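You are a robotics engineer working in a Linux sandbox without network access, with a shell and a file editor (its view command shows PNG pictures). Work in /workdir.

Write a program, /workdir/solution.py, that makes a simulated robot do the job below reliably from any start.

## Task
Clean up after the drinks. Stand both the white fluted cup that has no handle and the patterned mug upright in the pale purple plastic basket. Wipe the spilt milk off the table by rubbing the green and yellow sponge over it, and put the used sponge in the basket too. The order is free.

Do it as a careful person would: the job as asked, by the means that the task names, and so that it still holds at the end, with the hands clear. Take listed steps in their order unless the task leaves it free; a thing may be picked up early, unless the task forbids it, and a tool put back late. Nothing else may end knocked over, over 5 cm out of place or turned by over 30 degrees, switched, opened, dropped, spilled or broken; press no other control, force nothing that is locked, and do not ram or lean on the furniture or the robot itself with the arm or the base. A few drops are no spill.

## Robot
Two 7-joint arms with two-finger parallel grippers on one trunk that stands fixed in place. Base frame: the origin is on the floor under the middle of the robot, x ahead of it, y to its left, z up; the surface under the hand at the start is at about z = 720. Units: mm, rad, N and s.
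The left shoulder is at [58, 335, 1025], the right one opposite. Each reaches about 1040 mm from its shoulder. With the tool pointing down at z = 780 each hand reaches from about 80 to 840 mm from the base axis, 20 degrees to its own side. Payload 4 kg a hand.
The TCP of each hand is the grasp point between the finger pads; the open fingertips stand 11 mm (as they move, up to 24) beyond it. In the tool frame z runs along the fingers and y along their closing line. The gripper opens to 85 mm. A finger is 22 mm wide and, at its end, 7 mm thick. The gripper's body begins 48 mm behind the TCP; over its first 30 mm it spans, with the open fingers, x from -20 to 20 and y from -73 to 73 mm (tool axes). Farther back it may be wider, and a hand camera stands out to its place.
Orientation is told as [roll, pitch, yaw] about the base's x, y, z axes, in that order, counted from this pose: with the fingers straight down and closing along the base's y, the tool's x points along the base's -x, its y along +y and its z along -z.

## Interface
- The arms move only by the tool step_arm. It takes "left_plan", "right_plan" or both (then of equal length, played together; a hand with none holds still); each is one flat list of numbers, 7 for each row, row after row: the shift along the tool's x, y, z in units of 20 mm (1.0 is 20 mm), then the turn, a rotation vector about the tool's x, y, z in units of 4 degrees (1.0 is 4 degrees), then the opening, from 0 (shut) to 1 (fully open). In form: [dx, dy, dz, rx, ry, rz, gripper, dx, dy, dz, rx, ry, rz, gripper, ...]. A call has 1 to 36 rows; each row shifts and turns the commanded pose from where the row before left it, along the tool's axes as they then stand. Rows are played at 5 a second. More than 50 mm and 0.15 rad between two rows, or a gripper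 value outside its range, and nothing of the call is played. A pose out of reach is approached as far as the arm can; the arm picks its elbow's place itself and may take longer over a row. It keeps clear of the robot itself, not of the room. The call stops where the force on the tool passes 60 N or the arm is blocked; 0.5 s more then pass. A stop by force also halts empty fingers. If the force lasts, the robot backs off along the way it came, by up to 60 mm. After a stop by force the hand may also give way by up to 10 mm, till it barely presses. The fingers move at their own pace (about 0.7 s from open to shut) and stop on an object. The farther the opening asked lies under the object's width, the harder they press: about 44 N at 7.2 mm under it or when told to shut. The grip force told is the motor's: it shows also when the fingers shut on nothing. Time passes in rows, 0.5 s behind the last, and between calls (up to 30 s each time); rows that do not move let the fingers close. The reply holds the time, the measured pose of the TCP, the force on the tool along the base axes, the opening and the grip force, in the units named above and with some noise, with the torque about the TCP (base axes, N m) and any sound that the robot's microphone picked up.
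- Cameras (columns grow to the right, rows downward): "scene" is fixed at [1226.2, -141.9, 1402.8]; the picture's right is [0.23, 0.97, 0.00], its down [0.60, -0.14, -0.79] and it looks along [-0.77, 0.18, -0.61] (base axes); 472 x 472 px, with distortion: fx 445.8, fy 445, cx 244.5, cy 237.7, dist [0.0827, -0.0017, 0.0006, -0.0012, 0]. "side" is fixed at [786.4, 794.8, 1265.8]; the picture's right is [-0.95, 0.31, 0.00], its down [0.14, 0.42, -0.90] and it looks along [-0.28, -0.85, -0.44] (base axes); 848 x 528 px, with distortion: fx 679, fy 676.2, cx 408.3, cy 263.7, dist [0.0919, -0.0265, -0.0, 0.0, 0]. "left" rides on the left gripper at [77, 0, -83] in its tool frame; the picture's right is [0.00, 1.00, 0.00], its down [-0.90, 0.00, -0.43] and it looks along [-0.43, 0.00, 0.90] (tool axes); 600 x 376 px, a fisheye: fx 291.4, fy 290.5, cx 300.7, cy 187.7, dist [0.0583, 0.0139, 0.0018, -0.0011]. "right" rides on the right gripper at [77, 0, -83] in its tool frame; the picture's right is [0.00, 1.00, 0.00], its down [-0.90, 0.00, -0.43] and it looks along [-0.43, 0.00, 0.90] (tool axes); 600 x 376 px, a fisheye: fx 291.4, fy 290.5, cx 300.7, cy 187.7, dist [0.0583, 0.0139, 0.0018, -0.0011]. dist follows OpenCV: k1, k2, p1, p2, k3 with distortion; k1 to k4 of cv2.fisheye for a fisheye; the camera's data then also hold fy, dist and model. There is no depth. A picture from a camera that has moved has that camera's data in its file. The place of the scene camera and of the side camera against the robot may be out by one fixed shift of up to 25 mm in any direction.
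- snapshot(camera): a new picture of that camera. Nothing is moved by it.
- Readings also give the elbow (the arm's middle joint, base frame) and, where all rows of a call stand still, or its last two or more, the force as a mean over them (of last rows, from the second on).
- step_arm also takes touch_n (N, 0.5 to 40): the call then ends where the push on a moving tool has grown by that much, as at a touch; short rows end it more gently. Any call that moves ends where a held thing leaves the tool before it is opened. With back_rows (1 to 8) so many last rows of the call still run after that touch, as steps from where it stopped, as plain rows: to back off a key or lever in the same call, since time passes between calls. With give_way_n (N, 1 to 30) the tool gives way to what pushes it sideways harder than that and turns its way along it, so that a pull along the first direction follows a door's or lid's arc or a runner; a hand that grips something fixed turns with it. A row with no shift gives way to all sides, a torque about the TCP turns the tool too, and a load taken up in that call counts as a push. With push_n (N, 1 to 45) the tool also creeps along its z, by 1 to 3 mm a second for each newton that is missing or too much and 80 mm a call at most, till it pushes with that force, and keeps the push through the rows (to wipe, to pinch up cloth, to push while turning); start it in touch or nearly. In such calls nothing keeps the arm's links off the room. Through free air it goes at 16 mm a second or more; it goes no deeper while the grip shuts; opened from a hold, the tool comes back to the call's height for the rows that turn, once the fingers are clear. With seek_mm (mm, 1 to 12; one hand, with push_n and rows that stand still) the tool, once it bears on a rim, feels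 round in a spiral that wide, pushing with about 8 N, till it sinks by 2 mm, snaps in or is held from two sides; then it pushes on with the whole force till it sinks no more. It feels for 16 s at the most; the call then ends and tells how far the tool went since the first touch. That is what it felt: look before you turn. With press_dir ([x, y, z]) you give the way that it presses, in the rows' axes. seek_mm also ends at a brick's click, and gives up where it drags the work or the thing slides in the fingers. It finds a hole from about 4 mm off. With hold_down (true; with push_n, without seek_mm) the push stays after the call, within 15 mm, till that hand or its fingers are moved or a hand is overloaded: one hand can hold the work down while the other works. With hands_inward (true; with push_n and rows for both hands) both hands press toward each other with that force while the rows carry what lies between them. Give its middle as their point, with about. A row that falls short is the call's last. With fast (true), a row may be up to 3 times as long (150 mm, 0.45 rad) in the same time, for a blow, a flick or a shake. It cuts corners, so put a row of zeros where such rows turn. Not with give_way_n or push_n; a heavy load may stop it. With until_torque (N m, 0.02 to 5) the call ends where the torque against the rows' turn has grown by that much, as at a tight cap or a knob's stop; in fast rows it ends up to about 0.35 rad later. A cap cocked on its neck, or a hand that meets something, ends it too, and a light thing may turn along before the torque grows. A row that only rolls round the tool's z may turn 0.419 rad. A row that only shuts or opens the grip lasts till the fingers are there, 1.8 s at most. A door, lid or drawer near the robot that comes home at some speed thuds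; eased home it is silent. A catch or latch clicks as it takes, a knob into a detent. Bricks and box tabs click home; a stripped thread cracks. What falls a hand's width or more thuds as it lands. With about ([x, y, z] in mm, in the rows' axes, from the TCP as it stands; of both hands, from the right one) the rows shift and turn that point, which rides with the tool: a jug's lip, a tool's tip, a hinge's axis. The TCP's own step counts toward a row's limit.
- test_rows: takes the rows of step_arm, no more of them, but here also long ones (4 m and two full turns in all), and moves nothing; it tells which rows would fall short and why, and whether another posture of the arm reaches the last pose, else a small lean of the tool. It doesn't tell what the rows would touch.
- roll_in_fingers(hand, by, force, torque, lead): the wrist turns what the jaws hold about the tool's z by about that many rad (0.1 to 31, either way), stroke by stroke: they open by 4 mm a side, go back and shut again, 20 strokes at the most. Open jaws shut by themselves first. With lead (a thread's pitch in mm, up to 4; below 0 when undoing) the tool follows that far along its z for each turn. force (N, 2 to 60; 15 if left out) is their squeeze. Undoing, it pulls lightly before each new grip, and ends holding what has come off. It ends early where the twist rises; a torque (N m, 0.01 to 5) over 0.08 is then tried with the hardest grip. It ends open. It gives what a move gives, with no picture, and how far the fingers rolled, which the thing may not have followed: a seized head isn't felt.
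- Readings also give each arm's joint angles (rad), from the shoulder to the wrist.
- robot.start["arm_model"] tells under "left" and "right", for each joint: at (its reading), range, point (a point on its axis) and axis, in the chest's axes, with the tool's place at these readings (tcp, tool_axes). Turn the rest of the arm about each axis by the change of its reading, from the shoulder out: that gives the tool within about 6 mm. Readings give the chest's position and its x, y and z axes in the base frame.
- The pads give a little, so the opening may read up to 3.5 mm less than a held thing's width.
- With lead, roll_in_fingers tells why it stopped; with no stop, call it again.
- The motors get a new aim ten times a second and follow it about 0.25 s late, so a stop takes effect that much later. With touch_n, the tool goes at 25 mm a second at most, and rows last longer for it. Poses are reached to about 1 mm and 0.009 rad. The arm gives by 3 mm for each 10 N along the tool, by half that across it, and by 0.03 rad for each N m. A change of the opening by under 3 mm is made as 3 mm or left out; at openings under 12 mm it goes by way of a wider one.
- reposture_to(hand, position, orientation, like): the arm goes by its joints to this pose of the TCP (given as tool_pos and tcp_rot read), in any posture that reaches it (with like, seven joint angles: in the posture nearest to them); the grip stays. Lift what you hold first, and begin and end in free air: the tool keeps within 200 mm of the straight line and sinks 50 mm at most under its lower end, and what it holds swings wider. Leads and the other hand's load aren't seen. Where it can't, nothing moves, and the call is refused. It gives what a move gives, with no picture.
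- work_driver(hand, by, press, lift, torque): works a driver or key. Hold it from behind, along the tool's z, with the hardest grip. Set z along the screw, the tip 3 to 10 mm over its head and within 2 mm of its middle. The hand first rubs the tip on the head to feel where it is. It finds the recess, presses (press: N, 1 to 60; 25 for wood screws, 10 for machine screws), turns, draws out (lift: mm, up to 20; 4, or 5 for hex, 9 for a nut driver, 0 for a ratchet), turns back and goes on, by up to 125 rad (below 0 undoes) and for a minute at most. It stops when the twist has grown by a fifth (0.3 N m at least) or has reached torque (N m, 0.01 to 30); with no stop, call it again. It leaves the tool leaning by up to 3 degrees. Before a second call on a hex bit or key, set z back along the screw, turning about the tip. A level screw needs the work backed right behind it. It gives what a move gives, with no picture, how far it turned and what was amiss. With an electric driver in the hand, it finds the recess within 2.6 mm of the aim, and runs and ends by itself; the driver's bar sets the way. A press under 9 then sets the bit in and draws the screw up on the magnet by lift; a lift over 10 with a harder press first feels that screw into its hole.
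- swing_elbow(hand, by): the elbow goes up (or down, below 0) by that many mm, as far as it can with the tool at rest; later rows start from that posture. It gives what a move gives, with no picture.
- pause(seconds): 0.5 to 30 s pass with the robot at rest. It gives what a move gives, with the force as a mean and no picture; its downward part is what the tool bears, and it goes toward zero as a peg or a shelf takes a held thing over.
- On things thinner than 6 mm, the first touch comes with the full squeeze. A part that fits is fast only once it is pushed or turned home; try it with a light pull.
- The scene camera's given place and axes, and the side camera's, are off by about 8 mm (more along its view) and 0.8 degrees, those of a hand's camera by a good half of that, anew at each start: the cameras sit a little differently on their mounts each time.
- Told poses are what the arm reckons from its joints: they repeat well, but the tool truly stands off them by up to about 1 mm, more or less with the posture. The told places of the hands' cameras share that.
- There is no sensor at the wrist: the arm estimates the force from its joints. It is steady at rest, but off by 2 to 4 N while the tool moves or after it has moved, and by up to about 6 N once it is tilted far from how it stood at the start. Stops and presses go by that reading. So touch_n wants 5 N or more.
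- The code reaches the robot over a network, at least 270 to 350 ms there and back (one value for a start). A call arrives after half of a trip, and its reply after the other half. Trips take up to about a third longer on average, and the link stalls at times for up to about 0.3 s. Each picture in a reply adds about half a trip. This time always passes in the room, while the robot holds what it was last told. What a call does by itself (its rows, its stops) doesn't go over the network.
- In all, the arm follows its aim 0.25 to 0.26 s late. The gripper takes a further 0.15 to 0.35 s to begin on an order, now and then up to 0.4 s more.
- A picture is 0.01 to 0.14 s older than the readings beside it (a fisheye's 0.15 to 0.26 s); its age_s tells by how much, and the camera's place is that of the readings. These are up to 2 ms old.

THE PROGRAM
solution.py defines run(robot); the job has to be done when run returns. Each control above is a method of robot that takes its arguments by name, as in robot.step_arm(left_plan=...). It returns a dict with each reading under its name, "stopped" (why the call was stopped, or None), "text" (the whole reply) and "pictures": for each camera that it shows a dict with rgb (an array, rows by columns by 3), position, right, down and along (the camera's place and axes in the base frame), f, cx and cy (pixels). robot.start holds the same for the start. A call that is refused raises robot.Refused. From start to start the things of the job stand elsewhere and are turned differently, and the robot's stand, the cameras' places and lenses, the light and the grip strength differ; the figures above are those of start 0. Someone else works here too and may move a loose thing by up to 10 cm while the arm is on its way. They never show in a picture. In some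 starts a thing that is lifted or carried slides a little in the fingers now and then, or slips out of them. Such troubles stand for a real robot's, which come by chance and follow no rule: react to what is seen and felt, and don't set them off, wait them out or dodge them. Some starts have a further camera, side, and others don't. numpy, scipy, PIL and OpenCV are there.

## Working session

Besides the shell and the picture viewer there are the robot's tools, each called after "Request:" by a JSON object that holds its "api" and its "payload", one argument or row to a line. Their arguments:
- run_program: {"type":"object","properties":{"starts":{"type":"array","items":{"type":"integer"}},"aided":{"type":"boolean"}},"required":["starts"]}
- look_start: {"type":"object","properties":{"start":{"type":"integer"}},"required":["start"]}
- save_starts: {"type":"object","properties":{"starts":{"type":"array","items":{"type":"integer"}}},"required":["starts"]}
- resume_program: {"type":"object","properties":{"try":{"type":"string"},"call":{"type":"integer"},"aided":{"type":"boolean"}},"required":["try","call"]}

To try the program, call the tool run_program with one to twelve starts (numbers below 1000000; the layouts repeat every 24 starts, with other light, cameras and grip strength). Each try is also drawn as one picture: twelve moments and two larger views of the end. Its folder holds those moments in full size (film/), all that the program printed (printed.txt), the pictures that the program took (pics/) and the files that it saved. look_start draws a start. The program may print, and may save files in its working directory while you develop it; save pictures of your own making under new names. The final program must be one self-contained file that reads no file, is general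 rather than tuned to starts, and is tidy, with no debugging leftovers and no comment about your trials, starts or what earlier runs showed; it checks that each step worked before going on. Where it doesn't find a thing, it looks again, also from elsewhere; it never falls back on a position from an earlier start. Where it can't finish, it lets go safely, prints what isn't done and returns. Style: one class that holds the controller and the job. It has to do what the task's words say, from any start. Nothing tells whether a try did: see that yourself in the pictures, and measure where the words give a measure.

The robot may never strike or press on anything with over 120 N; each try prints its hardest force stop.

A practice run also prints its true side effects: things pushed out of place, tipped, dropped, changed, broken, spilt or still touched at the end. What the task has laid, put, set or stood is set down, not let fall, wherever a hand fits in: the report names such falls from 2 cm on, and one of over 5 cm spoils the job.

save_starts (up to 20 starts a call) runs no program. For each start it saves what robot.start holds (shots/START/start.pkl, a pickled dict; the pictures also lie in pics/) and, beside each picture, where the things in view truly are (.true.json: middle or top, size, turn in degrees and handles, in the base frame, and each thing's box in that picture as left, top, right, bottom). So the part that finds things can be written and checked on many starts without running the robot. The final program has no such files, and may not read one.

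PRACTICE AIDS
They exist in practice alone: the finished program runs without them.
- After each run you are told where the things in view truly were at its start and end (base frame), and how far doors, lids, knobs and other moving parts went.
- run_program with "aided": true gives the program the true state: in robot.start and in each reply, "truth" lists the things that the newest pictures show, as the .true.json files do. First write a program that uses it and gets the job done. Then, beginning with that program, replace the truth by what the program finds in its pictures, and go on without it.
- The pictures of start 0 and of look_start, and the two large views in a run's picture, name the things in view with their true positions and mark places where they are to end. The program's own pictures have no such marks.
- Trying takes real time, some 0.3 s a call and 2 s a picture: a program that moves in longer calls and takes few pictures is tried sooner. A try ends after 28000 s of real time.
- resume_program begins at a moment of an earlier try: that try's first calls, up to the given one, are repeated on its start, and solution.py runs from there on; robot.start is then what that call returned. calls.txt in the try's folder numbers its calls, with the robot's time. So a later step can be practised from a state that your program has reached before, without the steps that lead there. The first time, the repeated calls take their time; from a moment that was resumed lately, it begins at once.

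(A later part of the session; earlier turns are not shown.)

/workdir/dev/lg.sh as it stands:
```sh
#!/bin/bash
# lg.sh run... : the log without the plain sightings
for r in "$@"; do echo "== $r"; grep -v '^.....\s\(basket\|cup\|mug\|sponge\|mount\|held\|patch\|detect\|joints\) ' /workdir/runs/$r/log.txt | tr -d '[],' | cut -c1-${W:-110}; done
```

Request:
{"api": "run_program", "payload": {
  "starts": [5,6,9,10,11,13,14,15,16,20,22,21]
}}

```text
start 5: the program ran to its end; ended at 307 s after 113 calls; force stops 0; side effects: mug broken; mug was dropped, not set down; picture: runs/009_start5/film.png
truly, at the start (base frame, mm): white fluted cup middle [725.0, 97.0, 757.0], turned 30.0 degrees; plastic basket top [479.0, -161.0, 723.0], turned -1.0 degrees; patterned mug middle [779.0, -194.0, 763.0], turned -16.0 degrees; sponge middle [854.0, 158.0, 736.0]; plastic basket middle [479.0, -161.0, 771.0], turned -1.0 degrees; tiny off-white bottle cap middle [615.0, 350.0, 764.0], turned 90.0 degrees; tiny off-white bottle middle [615.0, 350.0, 744.0], turned 90.0 degrees; drinking glass middle [380.0, 400.0, 772.0], turned 90.0 degrees; large paper tissue middle [476.0, -136.0, 725.0], its own corners [[416.0, -94.0, 727.0], [417.0, -181.0, 726.0], [535.0, -179.0, 725.0], [534.0, -92.0, 724.0]], 100% lying open; small paper tissue middle [468.0, -93.0, 724.0], its own corners [[423.0, -62.0, 725.0], [427.0, -127.0, 724.0], [512.0, -123.0, 724.0], [509.0, -58.0, 724.0]], 100% lying open; zip bag middle [501.0, -113.0, 726.0], its own corners [[414.0, -37.0, 728.0], [413.0, -189.0, 726.0], [584.0, -189.0, 724.0], [584.0, -38.0, 725.0]], 100% lying open; steel stapler middle [714.0, 376.0, 729.0], turned 65.0 degrees; steel stapler arm middle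 [728.0, 369.0, 728.0], turned to -0.0 degrees (shut 0.0, open 13.0)
truly, at the end (base frame, mm): white fluted cup middle [530.0, -233.0, 760.0], turned 30.0 degrees; plastic basket top [479.0, -161.0, 723.0], turned -1.0 degrees; patterned mug middle [-6521.0, 1847.0, -59959.0], turned 45.0 degrees; sponge middle [478.0, -106.0, 743.0]; plastic basket middle [479.0, -161.0, 771.0], turned -1.0 degrees; small pink-lidded box lid middle [440.0, 570.0, 761.0], turned 62.0 degrees; drinking glass middle [380.0, 400.0, 772.0], turned 90.0 degrees; small pink-lidded box middle [440.0, 570.0, 741.0], turned 62.0 degrees; black mesh pen cup middle [335.0, 710.0, 769.0], turned 90.0 degrees; small blue stapler arm middle [445.0, 710.0, 741.0], turned to -0.0 degrees (shut 0.0, open 13.0); small blue stapler middle [445.0, 710.0, 730.0], turned 125.0 degrees; sugar box lid middle [335.0, 870.0, 786.0], turned 98.0 degrees
truly, parts that move: steel stapler arm turns from 0 (shut) to 13 (open) degrees: -0 at the start, -0 to -0 on the way, -0 at the end; small blue stapler arm turns from 0 (shut) to 13 (open) degrees: -0 at the start, -0 to -0 on the way, -0 at the end
Trouble: stopped in row 6 (right hand): the held thing left the tool; the commanded pose is now the measured one
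Can't see: mug
Can't see: mug
Can't see: mug
Not done: mug

start 6: the program ran to its end; ended at 251 s after 92 calls; force stops 0; side effects: none; picture: runs/009_start6/film.png
truly, at the start (base frame, mm): white fluted cup middle [699.0, 119.0, 757.0], turned 62.0 degrees; plastic basket top [385.0, -201.0, 723.0], turned 85.0 degrees; patterned mug middle [705.0, -304.0, 763.0], turned 89.0 degrees; sponge middle [556.0, 218.0, 736.0]; plastic basket middle [385.0, -201.0, 771.0], turned 85.0 degrees; large paper tissue middle [361.0, -202.0, 725.0], its own corners [[315.0, -259.0, 727.0], [401.0, -263.0, 726.0], [407.0, -145.0, 725.0], [320.0, -141.0, 724.0]], 100% lying open; tiny off-white bottle cap middle [565.0, 300.0, 764.0], turned 90.0 degrees; small paper tissue middle [317.0, -207.0, 724.0], its own corners [[283.0, -249.0, 725.0], [348.0, -250.0, 724.0], [350.0, -165.0, 724.0], [285.0, -163.0, 724.0]], 100% lying open; zip bag middle [340.0, -175.0, 726.0], its own corners [[258.0, -257.0, 727.0], [409.0, -269.0, 726.0], [422.0, -98.0, 724.0], [271.0, -87.0, 725.0]], 100% lying open; drinking glass middle [330.0, 350.0, 772.0], turned 90.0 degrees; tiny off-white bottle middle [565.0, 300.0, 744.0], turned 90.0 degrees
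truly, at the end (base frame, mm): white fluted cup middle [450.0, -258.0, 760.0], turned 62.0 degrees; plastic basket top [385.0, -201.0, 723.0], turned 85.0 degrees; patterned mug middle [446.0, -148.0, 766.0], turned 149.0 degrees; sponge middle [334.0, -174.0, 742.0]; plastic basket middle [385.0, -201.0, 771.0], turned 85.0 degrees; small pink-lidded box lid middle [390.0, 520.0, 761.0], turned 62.0 degrees; black mesh pen cup middle [285.0, 660.0, 769.0], turned 90.0 degrees; small pink-lidded box middle [390.0, 520.0, 741.0], turned 62.0 degrees; small blue stapler arm middle [395.0, 660.0, 741.0], turned to -0.0 degrees (shut 0.0, open 13.0); drinking glass middle [330.0, 350.0, 772.0], turned 90.0 degrees; small blue stapler middle [395.0, 660.0, 730.0], turned 125.0 degrees; sugar box lid middle [285.0, 820.0, 786.0], turned 98.0 degrees; small purple bottle cap middle [655.0, 590.0, 786.0], turned 90.0 degrees; steel kettle middle [580.0, 772.0, 831.0], turned 90.0 degrees; sugar box middle [285.0, 820.0, 754.0], turned 98.0 degrees
truly, parts that move: steel stapler arm turns from 0 (shut) to 13 (open) degrees: -0 at the start, -0 to -0 on the way, -0 at the end; table cutlery drawer slides from 0 (shut) to 280 (open) mm: 0 at the start, 0 to 0 on the way, 0 at the end; small blue stapler arm turns from 0 (shut) to 13 (open) degrees: -0 at the start, -0 to -0 on the way, -0 at the end
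Done.

start 9: the program ran to its end; ended at 257 s after 95 calls; force stops 0; side effects: none; picture: runs/009_start9/film.png
truly, at the start (base frame, mm): white fluted cup middle [722.0, 175.0, 757.0], turned 88.0 degrees; plastic basket top [402.0, -139.0, 723.0], turned -86.0 degrees; patterned mug middle [864.0, -133.0, 763.0], turned 8.0 degrees; sponge middle [824.0, 320.0, 736.0]; plastic basket middle [402.0, -139.0, 771.0], turned -86.0 degrees; zip bag middle [449.0, -158.0, 726.0], its own corners [[519.0, -65.0, 728.0], [368.0, -75.0, 726.0], [379.0, -246.0, 724.0], [531.0, -235.0, 725.0]], 100% lying open; large paper tissue middle [425.0, -134.0, 725.0], its own corners [[462.0, -72.0, 727.0], [376.0, -80.0, 726.0], [387.0, -197.0, 725.0], [474.0, -189.0, 724.0]], 100% lying open; small paper tissue middle [468.0, -124.0, 724.0], its own corners [[495.0, -77.0, 725.0], [430.0, -85.0, 724.0], [441.0, -170.0, 724.0], [505.0, -163.0, 724.0]], 100% lying open
truly, at the end (base frame, mm): white fluted cup middle [337.0, -192.0, 760.0], turned 91.0 degrees; plastic basket top [402.0, -139.0, 723.0], turned -86.0 degrees; patterned mug middle [319.0, -82.0, 766.0], turned 150.0 degrees; sponge middle [462.0, -153.0, 742.0]; plastic basket middle [402.0, -139.0, 771.0], turned -86.0 degrees; drinking glass middle [380.0, 450.0, 772.0], turned 90.0 degrees; small pink-lidded box lid middle [440.0, 620.0, 761.0], turned 62.0 degrees; small pink-lidded box middle [440.0, 620.0, 741.0], turned 62.0 degrees; black mesh pen cup middle [335.0, 760.0, 769.0], turned 90.0 degrees; small blue stapler arm middle [445.0, 760.0, 741.0], turned to -0.0 degrees (shut 0.0, open 13.0); small blue stapler middle [445.0, 760.0, 730.0], turned 125.0 degrees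; tiny off-white bottle cap middle [615.0, 400.0, 764.0], turned 90.0 degrees
truly, parts that move: steel stapler arm turns from 0 (shut) to 13 (open) degrees: -0 at the start, -0 to -0 on the way, -0 at the end; table cutlery drawer slides from 0 (shut) to 280 (open) mm: 0 at the start, 0 to 0 on the way, 0 at the end; small blue stapler arm turns from 0 (shut) to 13 (open) degrees: -0 at the start, -0 to -0 on the way, -0 at the end; table stationery drawer slides from 0 (shut) to 280 (open) mm: 0 at the start, 0 to 0 on the way, 0 at the end
Done.

start 10: the program ran to its end; ended at 260 s after 91 calls; force stops 0; side effects: none; picture: runs/009_start10/film.png
truly, at the start (base frame, mm): white fluted cup middle [660.0, 151.0, 757.0], turned 83.0 degrees; plastic basket top [384.0, -167.0, 723.0], turned 75.0 degrees; patterned mug middle [867.0, -124.0, 763.0], turned -53.0 degrees; sponge middle [727.0, 11.0, 736.0]; plastic basket middle [384.0, -167.0, 771.0], turned 75.0 degrees; large paper tissue middle [361.0, -164.0, 725.0], its own corners [[306.0, -212.0, 727.0], [391.0, -231.0, 726.0], [417.0, -116.0, 725.0], [332.0, -97.0, 724.0]], 100% lying open; zip bag middle [346.0, -134.0, 726.0], its own corners [[250.0, -200.0, 727.0], [397.0, -238.0, 726.0], [440.0, -72.0, 725.0], [293.0, -35.0, 725.0]], 100% lying open; small paper tissue middle [317.0, -161.0, 724.0], its own corners [[277.0, -197.0, 725.0], [340.0, -209.0, 724.0], [357.0, -125.0, 724.0], [294.0, -112.0, 724.0]], 100% lying open; tiny off-white bottle cap middle [565.0, 350.0, 764.0], turned 90.0 degrees; tiny off-white bottle middle [565.0, 350.0, 744.0], turned 90.0 degrees; drinking glass middle [330.0, 400.0, 772.0], turned 90.0 degrees
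truly, at the end (base frame, mm): white fluted cup middle [466.0, -135.0, 760.0], turned 86.0 degrees; plastic basket top [384.0, -167.0, 723.0], turned 75.0 degrees; patterned mug middle [452.0, -223.0, 766.0], turned 37.0 degrees; sponge middle [329.0, -154.0, 743.0]; plastic basket middle [384.0, -167.0, 771.0], turned 75.0 degrees; small pink-lidded box lid middle [390.0, 570.0, 761.0], turned 62.0 degrees; drinking glass middle [330.0, 400.0, 772.0], turned 90.0 degrees; small pink-lidded box middle [390.0, 570.0, 741.0], turned 62.0 degrees; black mesh pen cup middle [285.0, 710.0, 769.0], turned 90.0 degrees; small blue stapler arm middle [395.0, 710.0, 741.0], turned to -0.0 degrees (shut 0.0, open 13.0); kettle lid middle [579.0, 802.0, 923.0], turned to -0.0 degrees (shut 0.0, open 85.0); small blue stapler middle [395.0, 710.0, 730.0], turned 125.0 degrees; tiny off-white bottle cap middle [565.0, 350.0, 764.0], turned 90.0 degrees; sugar box lid middle [285.0, 870.0, 786.0], turned 98.0 degrees; small purple bottle cap middle [655.0, 640.0, 786.0], turned 90.0 degrees
truly, parts that move: steel stapler arm turns from 0 (shut) to 13 (open) degrees: -0 at the start, -0 to -0 on the way, -0 at the end; table cutlery drawer slides from 0 (shut) to 280 (open) mm: 0 at the start, 0 to 0 on the way, 0 at the end; small blue stapler arm turns from 0 (shut) to 13 (open) degrees: -0 at the start, -0 to -0 on the way, -0 at the end; kettle lid turns from 0 (shut) to 85 (open) degrees: -0 at the start, -0 to -0 on the way, -0 at the end
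Done.

start 11: the program ran to its end; ended at 260 s after 99 calls; force stops 0; side effects: none; picture: runs/009_start11/film.png
truly, at the start (base frame, mm): white fluted cup middle [478.0, 247.0, 757.0], turned 34.0 degrees; plastic basket top [383.0, -102.0, 723.0], turned 167.0 degrees; patterned mug middle [698.0, -162.0, 763.0], turned 112.0 degrees; sponge middle [869.0, 165.0, 736.0]; plastic basket middle [383.0, -102.0, 771.0], turned 167.0 degrees; tiny off-white bottle cap middle [615.0, 400.0, 764.0], turned 90.0 degrees; tiny off-white bottle middle [615.0, 400.0, 744.0], turned 90.0 degrees; large paper tissue middle [381.0, -127.0, 725.0], its own corners [[430.0, -180.0, 727.0], [447.0, -95.0, 726.0], [331.0, -73.0, 725.0], [315.0, -158.0, 724.0]], 100% lying open; small paper tissue middle [379.0, -171.0, 724.0], its own corners [[416.0, -210.0, 725.0], [427.0, -146.0, 724.0], [342.0, -132.0, 724.0], [331.0, -196.0, 724.0]], 100% lying open; zip bag middle [351.0, -144.0, 726.0], its own corners [[420.0, -237.0, 727.0], [453.0, -89.0, 726.0], [286.0, -52.0, 724.0], [254.0, -200.0, 725.0]], 100% lying open; drinking glass middle [380.0, 450.0, 772.0], turned 90.0 degrees; steel stapler middle [714.0, 426.0, 729.0], turned 65.0 degrees
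truly, at the end (base frame, mm): white fluted cup middle [449.0, -45.0, 760.0], turned -6.0 degrees; plastic basket top [383.0, -102.0, 723.0], turned 167.0 degrees; patterned mug middle [361.0, -10.0, 766.0], turned 46.0 degrees; sponge middle [351.0, -150.0, 742.0]; plastic basket middle [383.0, -102.0, 771.0], turned 167.0 degrees; drinking glass middle [380.0, 450.0, 772.0], turned 90.0 degrees; small pink-lidded box lid middle [440.0, 620.0, 761.0], turned 62.0 degrees; small pink-lidded box middle [440.0, 620.0, 741.0], turned 62.0 degrees; black mesh pen cup middle [335.0, 760.0, 769.0], turned 90.0 degrees; small blue stapler arm middle [445.0, 760.0, 741.0], turned to -0.0 degrees (shut 0.0, open 13.0); small blue stapler middle [445.0, 760.0, 730.0], turned 125.0 degrees; tiny off-white bottle cap middle [615.0, 400.0, 764.0], turned 90.0 degrees
truly, parts that move: steel stapler arm turns from 0 (shut) to 13 (open) degrees: -0 at the start, -0 to -0 on the way, -0 at the end; small blue stapler arm turns from 0 (shut) to 13 (open) degrees: -0 at the start, -0 to -0 on the way, -0 at the end
Done.

start 13: the program ran to its end; ended at 346 s after 130 calls; force stops 0; side effects: none; picture: runs/009_start13/film.png
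truly, at the start (base frame, mm): white fluted cup middle [582.0, 251.0, 757.0], turned -67.0 degrees; plastic basket top [446.0, -103.0, 723.0], turned 91.0 degrees; patterned mug middle [774.0, -199.0, 763.0], turned -162.0 degrees; sponge middle [908.0, 50.0, 736.0]; plastic basket middle [446.0, -103.0, 771.0], turned 91.0 degrees; large paper tissue middle [421.0, -107.0, 725.0], its own corners [[381.0, -168.0, 727.0], [468.0, -164.0, 726.0], [462.0, -46.0, 725.0], [375.0, -50.0, 724.0]], 100% lying open; small paper tissue middle [378.0, -116.0, 724.0], its own corners [[349.0, -161.0, 725.0], [414.0, -156.0, 724.0], [407.0, -70.0, 724.0], [342.0, -76.0, 724.0]], 100% lying open; zip bag middle [398.0, -82.0, 726.0], its own corners [[324.0, -172.0, 728.0], [476.0, -168.0, 726.0], [471.0, 3.0, 724.0], [320.0, -2.0, 726.0]], 100% lying open; tiny off-white bottle cap middle [565.0, 350.0, 764.0], turned 90.0 degrees; tiny off-white bottle middle [565.0, 350.0, 744.0], turned 90.0 degrees; drinking glass middle [330.0, 400.0, 772.0], turned 90.0 degrees
truly, at the end (base frame, mm): white fluted cup middle [517.0, -57.0, 760.0], turned -68.0 degrees; plastic basket top [447.0, -109.0, 723.0], turned 91.0 degrees; patterned mug middle [505.0, -150.0, 766.0], turned 147.0 degrees; sponge middle [393.0, -91.0, 742.0]; plastic basket middle [447.0, -109.0, 771.0], turned 91.0 degrees; small pink-lidded box lid middle [390.0, 570.0, 761.0], turned 62.0 degrees; drinking glass middle [330.0, 400.0, 772.0], turned 90.0 degrees; small pink-lidded box middle [390.0, 570.0, 741.0], turned 62.0 degrees; black mesh pen cup middle [285.0, 710.0, 769.0], turned 90.0 degrees; small blue stapler arm middle [395.0, 710.0, 741.0], turned to -0.0 degrees (shut 0.0, open 13.0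); small blue stapler middle [395.0, 710.0, 730.0], turned 125.0 degrees; tiny off-white bottle cap middle [565.0, 350.0, 764.0], turned 90.0 degrees; sugar box lid middle [285.0, 870.0, 786.0], turned 98.0 degrees
truly, parts that move: steel stapler arm turns from 0 (shut) to 13 (open) degrees: -0 at the start, -0 to -0 on the way, -0 at the end; table cutlery drawer slides from 0 (shut) to 280 (open) mm: 0 at the start, 0 to 0 on the way, 0 at the end; small blue stapler arm turns from 0 (shut) to 13 (open) degrees: -0 at the start, -0 to -0 on the way, -0 at the end
Trouble: the basket has been moved
Done.

start 14: the program ran to its end; ended at 282 s after 111 calls; force stops 0; side effects: none; picture: runs/009_start14/film.png
truly, at the start (base frame, mm): white fluted cup middle [732.0, 139.0, 757.0], turned 168.0 degrees; plastic basket top [466.0, -162.0, 723.0], turned -76.0 degrees; patterned mug middle [772.0, -149.0, 763.0], turned -3.0 degrees; sponge middle [896.0, 182.0, 736.0]; plastic basket middle [466.0, -162.0, 771.0], turned -76.0 degrees; large paper tissue middle [489.0, -153.0, 725.0], its own corners [[514.0, -84.0, 727.0], [430.0, -108.0, 726.0], [464.0, -222.0, 725.0], [547.0, -197.0, 724.0]], 100% lying open; zip bag middle [517.0, -171.0, 726.0], its own corners [[568.0, -67.0, 727.0], [421.0, -106.0, 726.0], [465.0, -271.0, 724.0], [612.0, -232.0, 725.0]], 100% lying open; small paper tissue middle [529.0, -134.0, 724.0], its own corners [[547.0, -83.0, 725.0], [485.0, -103.0, 724.0], [511.0, -185.0, 724.0], [573.0, -165.0, 724.0]], 100% lying open; drinking glass middle [380.0, 400.0, 772.0], turned 90.0 degrees; tiny off-white bottle cap middle [615.0, 350.0, 764.0], turned 90.0 degrees; tiny off-white bottle middle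 [615.0, 350.0, 744.0], turned 90.0 degrees
truly, at the end (base frame, mm): white fluted cup middle [411.0, -229.0, 760.0], turned 119.0 degrees; plastic basket top [466.0, -162.0, 723.0], turned -76.0 degrees; patterned mug middle [376.0, -142.0, 766.0], turned -123.0 degrees; sponge middle [516.0, -131.0, 743.0]; plastic basket middle [466.0, -162.0, 771.0], turned -76.0 degrees; small pink-lidded box lid middle [440.0, 570.0, 761.0], turned 62.0 degrees; drinking glass middle [380.0, 400.0, 772.0], turned 90.0 degrees; small pink-lidded box middle [440.0, 570.0, 741.0], turned 62.0 degrees; black mesh pen cup middle [335.0, 710.0, 769.0], turned 90.0 degrees; small blue stapler arm middle [445.0, 710.0, 741.0], turned to -0.0 degrees (shut 0.0, open 13.0); small blue stapler middle [445.0, 710.0, 730.0], turned 125.0 degrees; kettle lid middle [629.0, 802.0, 923.0], turned to -0.0 degrees (shut 0.0, open 85.0); sugar box lid middle [335.0, 870.0, 786.0], turned 98.0 degrees
truly, parts that move: steel stapler arm turns from 0 (shut) to 13 (open) degrees: -0 at the start, -0 to -0 on the way, -0 at the end; table cutlery drawer slides from 0 (shut) to 280 (open) mm: 0 at the start, 0 to 0 on the way, 0 at the end; small blue stapler arm turns from 0 (shut) to 13 (open) degrees: -0 at the start, -0 to -0 on the way, -0 at the end; kettle lid turns from 0 (shut) to 85 (open) degrees: -0 at the start, -0 to -0 on the way, -0 at the end
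Done.

start 15: the program ran to its end; ended at 256 s after 94 calls; force stops 0; side effects: none; picture: runs/009_start15/film.png
truly, at the start (base frame, mm): white fluted cup middle [429.0, 145.0, 757.0], turned 168.0 degrees; plastic basket top [372.0, -174.0, 723.0], turned 90.0 degrees; patterned mug middle [631.0, -163.0, 763.0], turned 78.0 degrees; sponge middle [856.0, 130.0, 736.0]; plastic basket middle [372.0, -174.0, 771.0], turned 90.0 degrees; tiny off-white bottle cap middle [565.0, 350.0, 764.0], turned 90.0 degrees; large paper tissue middle [348.0, -178.0, 725.0], its own corners [[307.0, -238.0, 727.0], [394.0, -235.0, 726.0], [389.0, -117.0, 725.0], [303.0, -120.0, 724.0]], 100% lying open; zip bag middle [325.0, -152.0, 726.0], its own corners [[250.0, -241.0, 727.0], [401.0, -240.0, 726.0], [401.0, -69.0, 724.0], [249.0, -70.0, 725.0]], 100% lying open; small paper tissue middle [305.0, -185.0, 724.0], its own corners [[274.0, -230.0, 725.0], [339.0, -227.0, 724.0], [335.0, -141.0, 724.0], [270.0, -144.0, 724.0]], 100% lying open; drinking glass middle [330.0, 400.0, 772.0], turned 90.0 degrees; tiny off-white bottle middle [565.0, 350.0, 744.0], turned 90.0 degrees
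truly, at the end (base frame, mm): white fluted cup middle [444.0, -123.0, 760.0], turned 167.0 degrees; plastic basket top [372.0, -174.0, 723.0], turned 90.0 degrees; patterned mug middle [430.0, -217.0, 766.0], turned 146.0 degrees; sponge middle [318.0, -155.0, 742.0]; plastic basket middle [372.0, -174.0, 771.0], turned 90.0 degrees; small pink-lidded box lid middle [390.0, 570.0, 761.0], turned 62.0 degrees; drinking glass middle [330.0, 400.0, 772.0], turned 90.0 degrees; small pink-lidded box middle [390.0, 570.0, 741.0], turned 62.0 degrees; black mesh pen cup middle [285.0, 710.0, 769.0], turned 90.0 degrees; small blue stapler arm middle [395.0, 710.0, 741.0], turned to -0.0 degrees (shut 0.0, open 13.0); kettle lid middle [579.0, 802.0, 923.0], turned to -0.0 degrees (shut 0.0, open 85.0); small blue stapler middle [395.0, 710.0, 730.0], turned 125.0 degrees; tiny off-white bottle cap middle [565.0, 350.0, 764.0], turned 90.0 degrees; sugar box lid middle [285.0, 870.0, 786.0], turned 98.0 degrees; small purple bottle cap middle [655.0, 640.0, 786.0], turned 90.0 degrees
truly, parts that move: steel stapler arm turns from 0 (shut) to 13 (open) degrees: -0 at the start, -0 to -0 on the way, -0 at the end; small blue stapler arm turns from 0 (shut) to 13 (open) degrees: -0 at the start, -0 to -0 on the way, -0 at the end; kettle lid turns from 0 (shut) to 85 (open) degrees: -0 at the start, -0 to -0 on the way, -0 at the end
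Done.

start 16: the program ran to its end; ended at 291 s after 108 calls; force stops 0; side effects: none; picture: runs/009_start16/film.png
truly, at the start (base frame, mm): white fluted cup middle [699.0, 254.0, 757.0], turned 11.0 degrees; plastic basket top [369.0, -71.0, 723.0], turned -12.0 degrees; patterned mug middle [836.0, 214.0, 763.0], turned 6.0 degrees; sponge middle [897.0, 73.0, 736.0]; plastic basket middle [369.0, -71.0, 771.0], turned -12.0 degrees; zip bag middle [400.0, -30.0, 726.0], its own corners [[329.0, 62.0, 728.0], [299.0, -87.0, 726.0], [466.0, -121.0, 724.0], [496.0, 28.0, 725.0]], 100% lying open; large paper tissue middle [371.0, -47.0, 725.0], its own corners [[320.0, 6.0, 727.0], [305.0, -80.0, 726.0], [422.0, -100.0, 725.0], [436.0, -14.0, 724.0]], 100% lying open; small paper tissue middle [372.0, -3.0, 724.0], its own corners [[334.0, 36.0, 725.0], [325.0, -29.0, 724.0], [409.0, -41.0, 724.0], [419.0, 23.0, 724.0]], 100% lying open; drinking glass middle [380.0, 400.0, 772.0], turned 90.0 degrees; tiny off-white bottle cap middle [615.0, 350.0, 764.0], turned 90.0 degrees
truly, at the end (base frame, mm): white fluted cup middle [405.0, -150.0, 760.0], turned 11.0 degrees; plastic basket top [369.0, -71.0, 723.0], turned -12.0 degrees; patterned mug middle [324.0, -128.0, 766.0], turned 12.0 degrees; sponge middle [384.0, -14.0, 743.0]; plastic basket middle [369.0, -71.0, 771.0], turned -12.0 degrees; small pink-lidded box lid middle [440.0, 570.0, 761.0], turned 62.0 degrees; drinking glass middle [380.0, 400.0, 772.0], turned 90.0 degrees; small pink-lidded box middle [440.0, 570.0, 741.0], turned 62.0 degrees; black mesh pen cup middle [335.0, 710.0, 769.0], turned 90.0 degrees; small blue stapler arm middle [445.0,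 710.0, 741.0], turned to -0.0 degrees (shut 0.0, open 13.0); small blue stapler middle [445.0, 710.0, 730.0], turned 125.0 degrees; sugar box lid middle [335.0, 870.0, 786.0], turned 98.0 degrees
truly, parts that move: steel stapler arm turns from 0 (shut) to 13 (open) degrees: -0 at the start, -0 to -0 on the way, -0 at the end; small blue stapler arm turns from 0 (shut) to 13 (open) degrees: -0 at the start, -0 to -0 on the way, -0 at the end
Done.

start 20: the program ran to its end; ended at 271 s after 98 calls; force stops 0; side effects: none; picture: runs/009_start20/film.png
truly, at the start (base frame, mm): white fluted cup middle [447.0, 324.0, 757.0], turned 73.0 degrees; plastic basket top [343.0, -77.0, 723.0], turned 10.0 degrees; patterned mug middle [842.0, -163.0, 763.0], turned -155.0 degrees; sponge middle [813.0, 256.0, 736.0]; plastic basket middle [343.0, -77.0, 771.0], turned 10.0 degrees; tiny off-white bottle cap middle [565.0, 400.0, 764.0], turned 90.0 degrees; tiny off-white bottle middle [565.0, 400.0, 744.0], turned 90.0 degrees; zip bag middle [356.0, -26.0, 726.0], its own corners [[256.0, 33.0, 727.0], [283.0, -116.0, 726.0], [452.0, -85.0, 724.0], [424.0, 64.0, 725.0]], 100% lying open; large paper tissue middle [335.0, -53.0, 725.0], its own corners [[269.0, -23.0, 727.0], [286.0, -108.0, 726.0], [402.0, -83.0, 725.0], [384.0, 1.0, 724.0]], 100% lying open; small paper tissue middle [320.0, -11.0, 724.0], its own corners [[270.0, 10.0, 725.0], [285.0, -53.0, 724.0], [369.0, -33.0, 724.0], [354.0, 30.0, 724.0]], 100% lying open; drinking glass middle [330.0, 450.0, 772.0], turned 90.0 degrees; steel stapler middle [664.0, 426.0, 729.0], turned 65.0 degrees; steel stapler arm middle [678.0, 420.0, 728.0], turned to -0.0 degrees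 (shut 0.0, open 13.0)
truly, at the end (base frame, mm): white fluted cup middle [304.0, -153.0, 760.0], turned 42.0 degrees; plastic basket top [343.0, -77.0, 723.0], turned 10.0 degrees; patterned mug middle [393.0, -138.0, 766.0], turned 154.0 degrees; sponge middle [331.0, -26.0, 743.0]; plastic basket middle [343.0, -77.0, 771.0], turned 10.0 degrees; drinking glass middle [330.0, 450.0, 772.0], turned 90.0 degrees; small pink-lidded box lid middle [390.0, 620.0, 761.0], turned 62.0 degrees; small pink-lidded box middle [390.0, 620.0, 741.0], turned 62.0 degrees; black mesh pen cup middle [285.0, 760.0, 769.0], turned 90.0 degrees; small blue stapler arm middle [395.0, 760.0, 741.0], turned to -0.0 degrees (shut 0.0, open 13.0); tiny off-white bottle cap middle [565.0, 400.0, 764.0], turned 90.0 degrees; small blue stapler middle [395.0, 760.0, 730.0], turned 125.0 degrees; tiny off-white bottle middle [565.0, 400.0, 744.0], turned 90.0 degrees
truly, parts that move: steel stapler arm turns from 0 (shut) to 13 (open) degrees: -0 at the start, -0 to -0 on the way, -0 at the end; table cutlery drawer slides from 0 (shut) to 280 (open) mm: 0 at the start, 0 to 0 on the way, 0 at the end; small blue stapler arm turns from 0 (shut) to 13 (open) degrees: -0 at the start, -0 to -0 on the way, -0 at the end
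Done.

start 22: the program ran to its end; ended at 339 s after 132 calls; force stops 0; side effects: none; picture: runs/009_start22/film.png
truly, at the start (base frame, mm): white fluted cup middle [636.0, 295.0, 757.0], turned 177.0 degrees; plastic basket top [451.0, -138.0, 723.0], turned -81.0 degrees; patterned mug middle [854.0, -75.0, 763.0], turned 164.0 degrees; sponge middle [887.0, 42.0, 736.0]; plastic basket middle [451.0, -138.0, 771.0], turned -81.0 degrees; zip bag middle [500.0, -153.0, 726.0], its own corners [[561.0, -54.0, 727.0], [411.0, -78.0, 726.0], [438.0, -247.0, 724.0], [588.0, -222.0, 725.0]], 100% lying open; large paper tissue middle [473.0, -131.0, 725.0], its own corners [[505.0, -65.0, 727.0], [420.0, -81.0, 726.0], [442.0, -197.0, 725.0], [527.0, -181.0, 724.0]], 100% lying open; small paper tissue middle [515.0, -117.0, 724.0], its own corners [[538.0, -68.0, 725.0], [475.0, -81.0, 724.0], [492.0, -166.0, 724.0], [556.0, -152.0, 724.0]], 100% lying open; drinking glass middle [380.0, 450.0, 772.0], turned 90.0 degrees; tiny off-white bottle cap middle [615.0, 400.0, 764.0], turned 90.0 degrees; tiny off-white bottle middle [615.0, 400.0, 744.0], turned 90.0 degrees
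truly, at the end (base frame, mm): white fluted cup middle [375.0, -98.0, 760.0], turned -179.0 degrees; plastic basket top [451.0, -138.0, 723.0], turned -81.0 degrees; patterned mug middle [377.0, -191.0, 766.0], turned 150.0 degrees; sponge middle [506.0, -128.0, 743.0]; plastic basket middle [451.0, -138.0, 771.0], turned -81.0 degrees; drinking glass middle [380.0, 450.0, 772.0], turned 90.0 degrees; small pink-lidded box lid middle [440.0, 620.0, 761.0], turned 62.0 degrees; small pink-lidded box middle [440.0, 620.0, 741.0], turned 62.0 degrees; black mesh pen cup middle [335.0, 760.0, 769.0], turned 90.0 degrees; small blue stapler arm middle [445.0, 760.0, 741.0], turned to -0.0 degrees (shut 0.0, open 13.0); small blue stapler middle [445.0, 760.0, 730.0], turned 125.0 degrees; tiny off-white bottle cap middle [615.0, 400.0, 764.0], turned 90.0 degrees
truly, parts that move: steel stapler arm turns from 0 (shut) to 13 (open) degrees: -0 at the start, -0 to -0 on the way, -0 at the end; table cutlery drawer slides from 0 (shut) to 280 (open) mm: 0 at the start, 0 to 0 on the way, 0 at the end; small blue stapler arm turns from 0 (shut) to 13 (open) degrees: -0 at the start, -0 to -0 on the way, -0 at the end
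Trouble: stopped in row 6 (left hand): the held thing left the tool; the commanded pose is now the measured one
Done.

start 21: the program ran to its end; ended at 247 s after 98 calls; force stops 0; side effects: none; picture: runs/009_start21/film.png
truly, at the start (base frame, mm): white fluted cup middle [576.0, -50.0, 757.0], turned 17.0 degrees; plastic basket top [800.0, 202.0, 723.0], turned 77.0 degrees; patterned mug middle [369.0, 50.0, 763.0], turned -179.0 degrees; sponge middle [497.0, -207.0, 736.0]; plastic basket middle [800.0, 202.0, 771.0], turned 77.0 degrees; steel stapler arm middle [572.0, -319.0, 728.0], turned to -0.0 degrees (shut 0.0, open 13.0); steel stapler middle [586.0, -326.0, 729.0], turned -115.0 degrees; tiny off-white bottle cap middle [685.0, -300.0, 764.0], turned -90.0 degrees; tiny off-white bottle middle [685.0, -300.0, 744.0], turned -90.0 degrees
truly, at the end (base frame, mm): white fluted cup middle [881.0, 236.0, 760.0], turned 17.0 degrees; plastic basket top [800.0, 202.0, 723.0], turned 77.0 degrees; patterned mug middle [848.0, 150.0, 766.0], turned 121.0 degrees; sponge middle [747.0, 214.0, 743.0]; plastic basket middle [800.0, 202.0, 771.0], turned 77.0 degrees; small purple bottle cap middle [595.0, -590.0, 786.0], turned -90.0 degrees; small purple bottle middle [595.0, -590.0, 755.0], turned -90.0 degrees; kettle lid middle [671.0, -752.0, 923.0], turned to -0.0 degrees (shut 0.0, open 85.0)
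truly, parts that move: steel stapler arm turns from 0 (shut) to 13 (open) degrees: -0 at the start, -0 to -0 on the way, -0 at the end; kettle lid turns from 0 (shut) to 85 (open) degrees: -0 at the start, -0 to -0 on the way, -0 at the end
Done.
```

```bash
cd /workdir/dev; ./lg.sh 009_start5 009_start22 009_start13; cat ../runs/009_start5/calls.txt | sed -n 28,45p | cut -c1-200
```

```text
== 009_start5
 12.1 survey 600.5 101.8 720.5 998
 12.1 pick cup left 724.6 97.6 769.0 -30.0 16.0
 34.4 gripped 71.4 24.7
 36.5 drop cup left 529.2 -231.5 772.0 -30.0 16.0
 39.7 rim 1 0.49 0.79
 47.3 touch -0.01 71.4 2.2 -0.5 0.3
 50.6 pick mug right 762.9 -190.6 779.0 10.0 8.0
 71.0 gripped 73.7 24.8
 73.2 TROUBLE stopped in row 6 (right hand): the held thing left the tool; the commanded pose is now the measu
 88.4 survey 600.5 101.8 720.5 557
 88.4 pick sponge left 854.0 157.0 750.4 5.0 24.0
113.4 off left 8.6 2.12 -1.6 6.23 0.39 1.27 0.43 0.7 -0.34 0.82 -0.23 0.28 None
113.4 gripped 30.8 11.3
115.7 wipe 564.0 143.0 752.0 642.0 65.0 752.0 -90.0 24.2 4 1.05
132.2 stroke 568.8 144.2 753.4 30.8 11.8 7.3 -1.6 7.1
138.3 stroke 563.7 116.4 753.7 30.8 11.6 7.2 -1.5 7.7
144.3 stroke 563.2 90.6 753.9 30.8 11.2 5.5 -1.1 7.1
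150.4 stroke 564.3 65.5 754.0 30.8 11.3 6.6 -0.5 5.3
152.4 off left 8.8 -3.0 -0.1 -5.2 -0.03 0.76 -0.52 1.49 -0.07 0.82 1.28 0.66 None
154.7 change inf
154.7 wipe 564.0 143.0 752.0 642.0 65.0 752.0 -90.0 24.2 4 0.72
170.2 stroke 568.7 142.7 754.1 30.8 12.1 7.8 0.6 4.3
176.3 stroke 563.9 117.3 753.6 30.8 12.0 6.7 -0.3 7.4
182.4 stroke 563.8 91.1 753.9 30.8 11.8 7.8 -0.5 7.0
188.5 stroke 563.8 64.4 754.3 30.8 11.4 6.3 -0.8 6.6
190.6 off left 9.6 -3.1 -0.5 -5.6 -0.08 0.79 -0.62 1.48 0.04 0.83 1.2 0.66 None
192.8 change 2464.0
192.8 wipe 564.0 143.0 752.0 642.0 65.0 752.0 -90.0 24.2 4 0.72
208.2 stroke 569.1 142.7 754.1 30.8 11.3 6.0 -0.1 5.7
214.3 stroke 563.6 117.1 754.7 30.8 12.0 4.8 -2.0 5.0
220.3 stroke 564.3 91.0 754.2 30.8 11.6 6.2 -2.1 6.3
226.4 stroke 564.2 64.9 754.3 30.8 11.4 6.2 0.3 6.5
228.6 off left 8.3 -3.5 -0.7 -4.3 -0.11 0.81 -0.68 1.49 0.1 0.83 1.14 0.66 None
231.5 change 0.0
231.5 drop sponge left 479.0 -106.0 764.6 -130.0 24.2
234.8 rim 1 0.56 0.98
242.3 touch 0.85 30.0 1.2 1.2 1.7
261.2 survey 600.5 101.8 720.5 0
279.3 survey 600.5 101.8 720.5 1397
297.9 survey 600.5 101.8 720.5 579
== 009_start22
 12.3 survey 602.3 151.7 720.5 1155
 12.3 pick cup left 636.9 295.3 769.0 -50.0 0.0
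 35.6 gripped 70.8 40.6
 37.8 drop cup left 375.6 -97.6 772.0 -50.0 0.0
 41.2 rim 1 0.36 0.97
 48.5 touch 2.02 69.6 -0.8 0.2 2.1
 52.2 pick mug left 871.3 -80.2 779.0 -20.0 42.0
 66.0 gripped 75.2 40.7
 68.0 TROUBLE stopped in row 6 (left hand): the held thing left the tool; the commanded pose is now the measur
 82.9 survey 602.3 151.7 720.5 429
 82.9 pick mug right 880.5 -85.7 779.0 0.0 36.0
101.6 gripped 74.8 41.7
103.6 drop mug right 620.0 270.0 779.0 20.0 36.0
114.0 touch 0.78 74.8 1.1 2.9 0.3
117.9 pick mug left 621.2 269.6 779.0 -20.0 0.0
139.3 gripped 75.2 41.0
141.4 drop mug left 389.9 -199.0 782.0 -50.0 0.0
145.9 rim 1 0.48 0.76
152.8 touch 5.48 73.2 0.0 -2.8 -1.5
156.7 pick sponge left 888.5 41.2 749.6 -9.9 36.0
174.2 gripped 29.6 11.2
176.2 drop sponge left 740.0 210.0 749.6 30.0 36.0
185.0 touch 9.5 29.2 1.9 -2.3 1.2
188.8 pick sponge left 741.4 211.0 751.4 29.9 8.0
202.5 gripped 30.0 14.1
204.6 wipe 604.9 102.8 752.0 596.9 208.2 752.0 30.0 8.0 3 0.08
219.5 stroke 603.9 105.1 751.4 30.0 14.5 -2.6 4.5 8.9
225.6 stroke 624.8 113.7 751.7 30.0 15.0 -1.6 5.2 8.7
231.8 stroke 644.2 126.4 751.8 30.0 14.5 -1.8 5.3 9.2
236.8 change inf
236.8 wipe 604.9 102.8 752.0 596.9 208.2 752.0 30.0 8.0 3 0.08
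252.6 stroke 604.1 108.5 751.3 30.0 14.6 -3.3 5.2 8.2
258.7 stroke 625.0 113.1 751.9 30.0 14.0 -1.4 5.8 7.2
264.8 stroke 644.6 126.4 751.7 30.0 13.4 -2.1 5.9 7.3
267.6 off left 8.9 0.4 -4.8 -4.64 0.52 0.82 0.26 1.19 -0.1 1.05 -0.83 0.83 None
270.2 change 5320.0
270.2 wipe 604.9 102.8 752.0 596.9 208.2 752.0 30.0 8.0 3 0.08
286.3 stroke 603.2 106.1 751.6 30.0 14.4 -1.9 6.3 10.2
292.4 stroke 625.2 113.9 751.4 30.0 14.8 -2.1 5.1 7.6
298.5 stroke 645.4 125.9 751.3 30.0 14.3 -3.0 6.0 7.9
301.4 off left 8.5 -1.3 -3.5 -5.84 0.52 0.82 0.26 1.2 -0.1 1.05 -0.82 0.84 None
303.9 change 0.0
303.9 drop sponge left 506.1 -130.3 759.4 30.0 8.0
307.8 rim 1 0.52 0.98
315.1 touch 5.91 29.2 -1.4 0.7 3.0
333.8 survey 602.3 151.7 720.5 0
== 009_start13
 12.2 survey 552.0 103.4 720.5 936
 12.2 pick cup left 582.3 251.4 769.0 60.0 8.0
 35.1 gripped 70.4 32.2
 37.2 drop cup left 516.0 -49.7 772.0 60.0 8.0
 39.8 rim 1 0.5 0.98
 47.4 touch 0.27 70.4 -0.3 1.0 0.9
 50.8 pick mug right 790.5 -193.3 779.0 -10.0 16.0
 71.1 gripped 74.8 31.5
 73.4 drop mug right 518.0 -151.7 782.0 -60.0 16.0
 76.2 rim 1 0.49 0.98
 83.7 touch -0.88 74.8 1.1 -2.0 -2.0
 87.2 pick sponge left 891.6 58.3 749.6 -26.0 36.0
109.0 gripped 30.4 12.2
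111.3 drop sponge left 671.0 195.6 749.6 -60.0 36.0
120.5 touch 5.95 30.0 1.3 0.3 4.1
124.6 pick sponge left 678.9 179.4 751.4 -61.8 8.0
138.8 gripped 30.8 12.6
140.9 wipe 514.0 143.0 752.0 594.0 65.0 752.0 -90.0 8.0 4 3.49
155.8 stroke 517.6 143.6 753.8 30.8 13.3 5.0 1.4 7.1
161.9 stroke 513.7 117.0 754.1 30.8 13.2 4.0 1.1 7.0
168.0 stroke 514.8 90.6 753.7 30.8 12.5 5.8 0.0 6.3
174.1 stroke 513.6 65.3 754.3 30.8 12.7 4.4 1.6 5.8
177.0 off left 9.4 -2.6 -0.9 -5.64 0.24 0.67 -0.35 1.54 0.12 0.91 0.98 0.67 None
179.1 change inf
179.1 wipe 514.0 143.0 752.0 594.0 65.0 752.0 -90.0 8.0 4 3.39
195.0 stroke 517.2 143.3 756.5 30.4 11.3 5.8 1.7 5.7
201.1 stroke 513.6 116.8 756.7 30.4 11.6 4.7 0.4 6.8
207.2 stroke 514.0 90.9 756.7 30.4 11.8 6.3 0.5 5.0
213.3 stroke 514.2 64.8 756.6 30.4 11.1 4.4 -0.2 6.8
215.9 off left 8.6 -2.4 0.9 -6.14 0.18 0.68 -0.44 1.54 0.18 0.91 0.94 0.67 None
218.8 change 696.0
218.8 wipe 514.0 143.0 752.0 594.0 65.0 752.0 -90.0 8.0 4 3.39
234.9 stroke 517.4 141.2 757.4 30.4 11.1 4.7 -0.1 5.8
241.0 stroke 514.0 116.8 757.1 30.4 11.5 4.3 0.3 6.2
247.1 stroke 513.3 91.1 757.3 30.4 11.0 4.1 0.3 7.0
253.2 stroke 513.9 64.9 756.7 30.4 11.4 4.4 1.1 5.7
255.9 off left 8.2 -2.1 0.2 -5.74 0.17 0.69 -0.48 1.54 0.22 0.92 0.91 0.67 None
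258.0 change 0.0
258.0 drop sponge left 392.0 -103.1 759.4 -70.0 8.0
261.5 rim 1 0.4 0.37
261.5 TROUBLE the basket has been moved
261.5 drop sponge left 680.0 180.0 751.4 -70.0 8.0
271.7 touch 15.7 29.6 -0.1 2.3 3.0
292.2 survey 552.0 103.4 720.5 214
292.2 pick sponge left 679.1 181.0 752.0 -69.9 0.0
311.2 gripped 30.4 12.8
313.3 drop sponge left 392.8 -89.6 760.0 -40.0 0.0
316.3 rim 1 0.49 0.98
323.7 touch 6.06 30.4 -0.1 -0.2 3.7
342.0 survey 552.0 103.4 720.5 210
28 64.0 s step_arm
29 64.3 s snapshot
30 65.7 s step_arm
31 69.1 s step_arm
32 71.0 s step_arm
33 73.2 s step_arm
34 74.7 s step_arm
35 79.1 s step_arm
36 79.5 s snapshot
37 80.0 s snapshot
38 84.8 s step_arm
39 85.1 s snapshot
40 85.7 s snapshot
41 88.4 s step_arm
42 88.9 s snapshot
43 89.5 s snapshot
44 98.7 s step_arm
45 102.0 s step_arm
```

View /workdir/runs/009_start5/film.png

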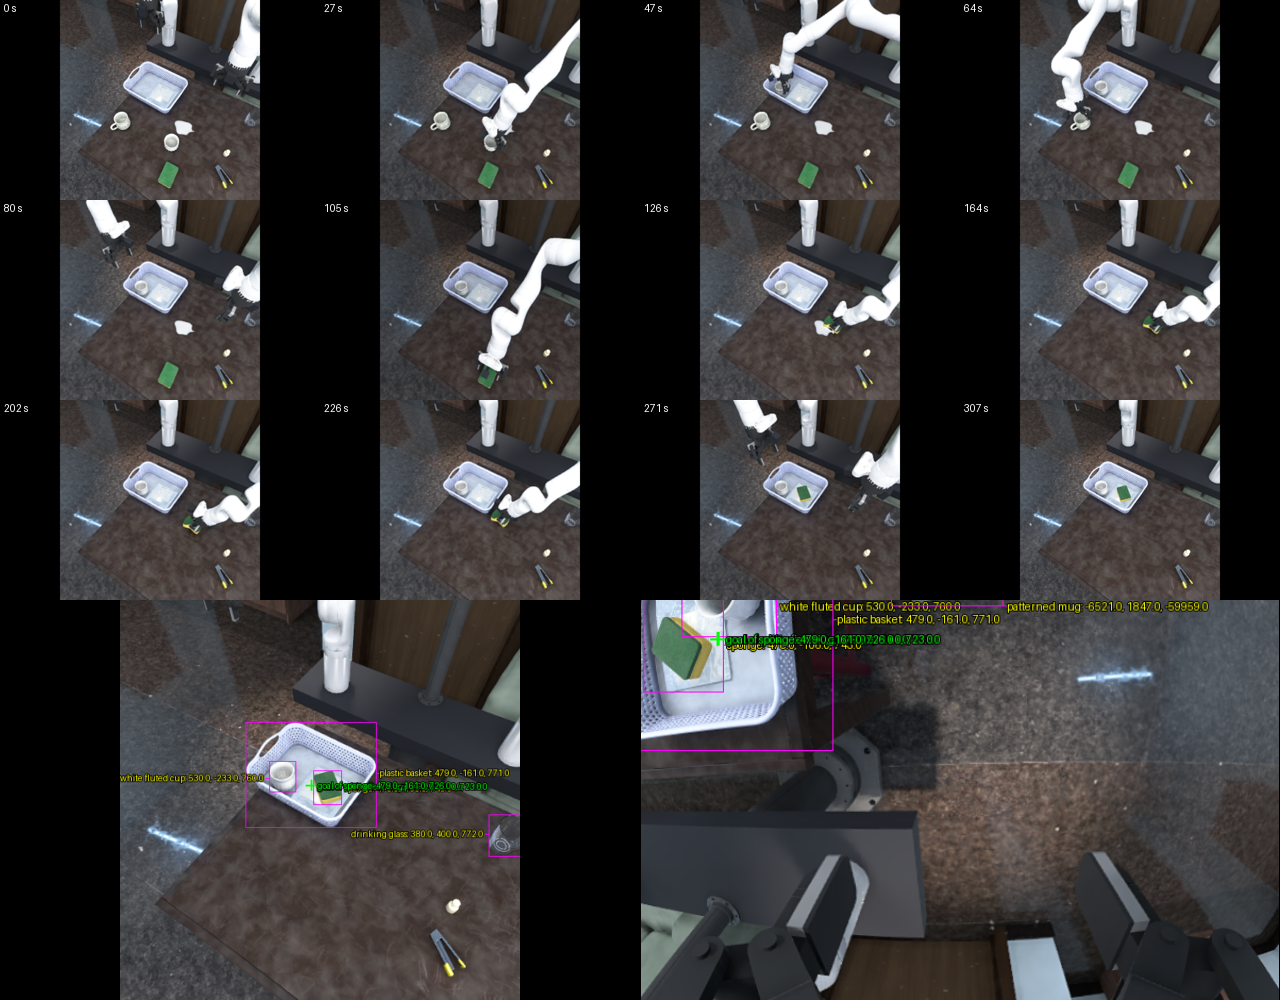

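```bash
cd /workdir/dev; cp ../solution.py /tmp/sol_009.py; grep -h "gripped\|pick mug" ../runs/00[89]_*/log.txt | grep -A1 "pick mug" | grep -v '^--' | tr -d '[],' | paste - - | cut -c1-120 | grep gripped
cat > ../solution.py <<'E'
import numpy as np
from scipy.spatial.transform import Rotation
def run(robot):
    r = robot.start
    axes = Rotation.from_euler("xyz", r["right_tcp_rot"]).as_matrix() @ np.diag([-1., 1, -1])
    print(r["right_tool_pos"], r["right_finger_gap"], r["right_gripper_force"], r["right_contact_force"])
    up = np.array([0, 0, 130 / 6]) @ axes / 20
    r = robot.step_arm(right_plan=[*map(float, up), 0, 0, 0, 56 / 85] * 6)
    print(r["text"][:150].replace("\n", "; "))
    print([l for l in r["text"].split("\n") if "right" in l and "joint" not in l or "sound" in l.lower() or "thud" in l])
    for k in range(4):
        robot.snapshot(camera="right")
        robot.snapshot(camera="scene")
E
```

```text
 52.2 pick mug left 826.9 -176.1 784.0 -20.0 48.0	 66.3 gripped 74.3 43.8
103.9 pick mug left 618.2 28.2 784.0 40.0 0.0	122.2 gripped 72.4 44.0
 50.2 pick mug left 886.7 -29.6 784.0 -40.0 42.0	 63.7 gripped 74.9 42.8
112.3 pick mug left 650.4 208.4 784.0 -60.0 0.0	128.9 gripped 73.9 42.9
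 53.5 pick mug right 640.9 -109.4 784.0 0.0 0.0	 74.5 gripped 73.7 38.1
 53.1 pick mug left 353.3 224.5 784.0 -40.0 0.0	 66.4 gripped 72.9 30.6
 55.5 pick mug right 951.9 -125.3 784.0 -10.0 48.0	 76.4 gripped 74.4 38.6
 94.1 pick mug left 592.2 239.3 784.0 -10.0 0.0	113.2 gripped 73.2 38.7
 56.0 pick mug right 955.7 -102.5 784.0 30.0 48.0	 76.8 gripped 72.6 41.5
 93.6 pick mug left 593.1 239.7 784.0 10.0 8.0	114.7 gripped 73.0 42.2
 60.0 pick mug left 450.7 306.0 784.0 10.0 0.0	 73.9 gripped 73.5 28.2
 49.9 pick mug right 845.4 -55.0 784.0 20.0 30.0	 71.4 gripped 74.1 20.6
 52.7 pick mug left 799.6 77.1 784.0 -20.0 24.0	 67.6 gripped 74.1 28.9
 50.6 pick mug right 857.3 -110.4 779.0 -10.0 30.0	 71.4 gripped 76.0 31.1
 49.2 pick mug right 704.6 -178.6 779.0 90.0 0.0	 69.2 gripped 74.2 35.8
 50.8 pick mug right 790.5 -193.3 779.0 -10.0 16.0	 71.1 gripped 74.8 31.5
 50.0 pick mug right 755.4 -148.0 779.0 30.0 8.0	 71.3 gripped 74.8 39.8
 50.4 pick mug right 628.8 -179.6 779.0 50.0 0.0	 70.7 gripped 73.7 24.4
 54.4 pick mug left 819.5 211.3 779.0 -30.0 16.0	 68.4 gripped 75.6 42.1
 49.5 pick mug right 856.3 -154.8 779.0 20.0 24.0	 68.4 gripped 75.1 38.7
 53.5 pick mug left 386.3 50.0 779.0 30.0 24.0	 67.8 gripped 74.8 29.9
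 52.2 pick mug left 871.3 -80.2 779.0 -20.0 42.0	 66.0 gripped 75.2 40.7
 82.9 pick mug right 880.5 -85.7 779.0 0.0 36.0	101.6 gripped 74.8 41.7
117.9 pick mug left 621.2 269.6 779.0 -20.0 0.0	139.3 gripped 75.2 41.0
 50.6 pick mug right 762.9 -190.6 779.0 10.0 8.0	 71.0 gripped 73.7 24.8
 49.5 pick mug right 705.5 -320.1 779.0 50.0 0.0	 69.3 gripped 74.8 37.1
 62.1 pick mug right 848.8 -135.6 779.0 -10.0 24.0	 81.9 gripped 75.1 38.8
```

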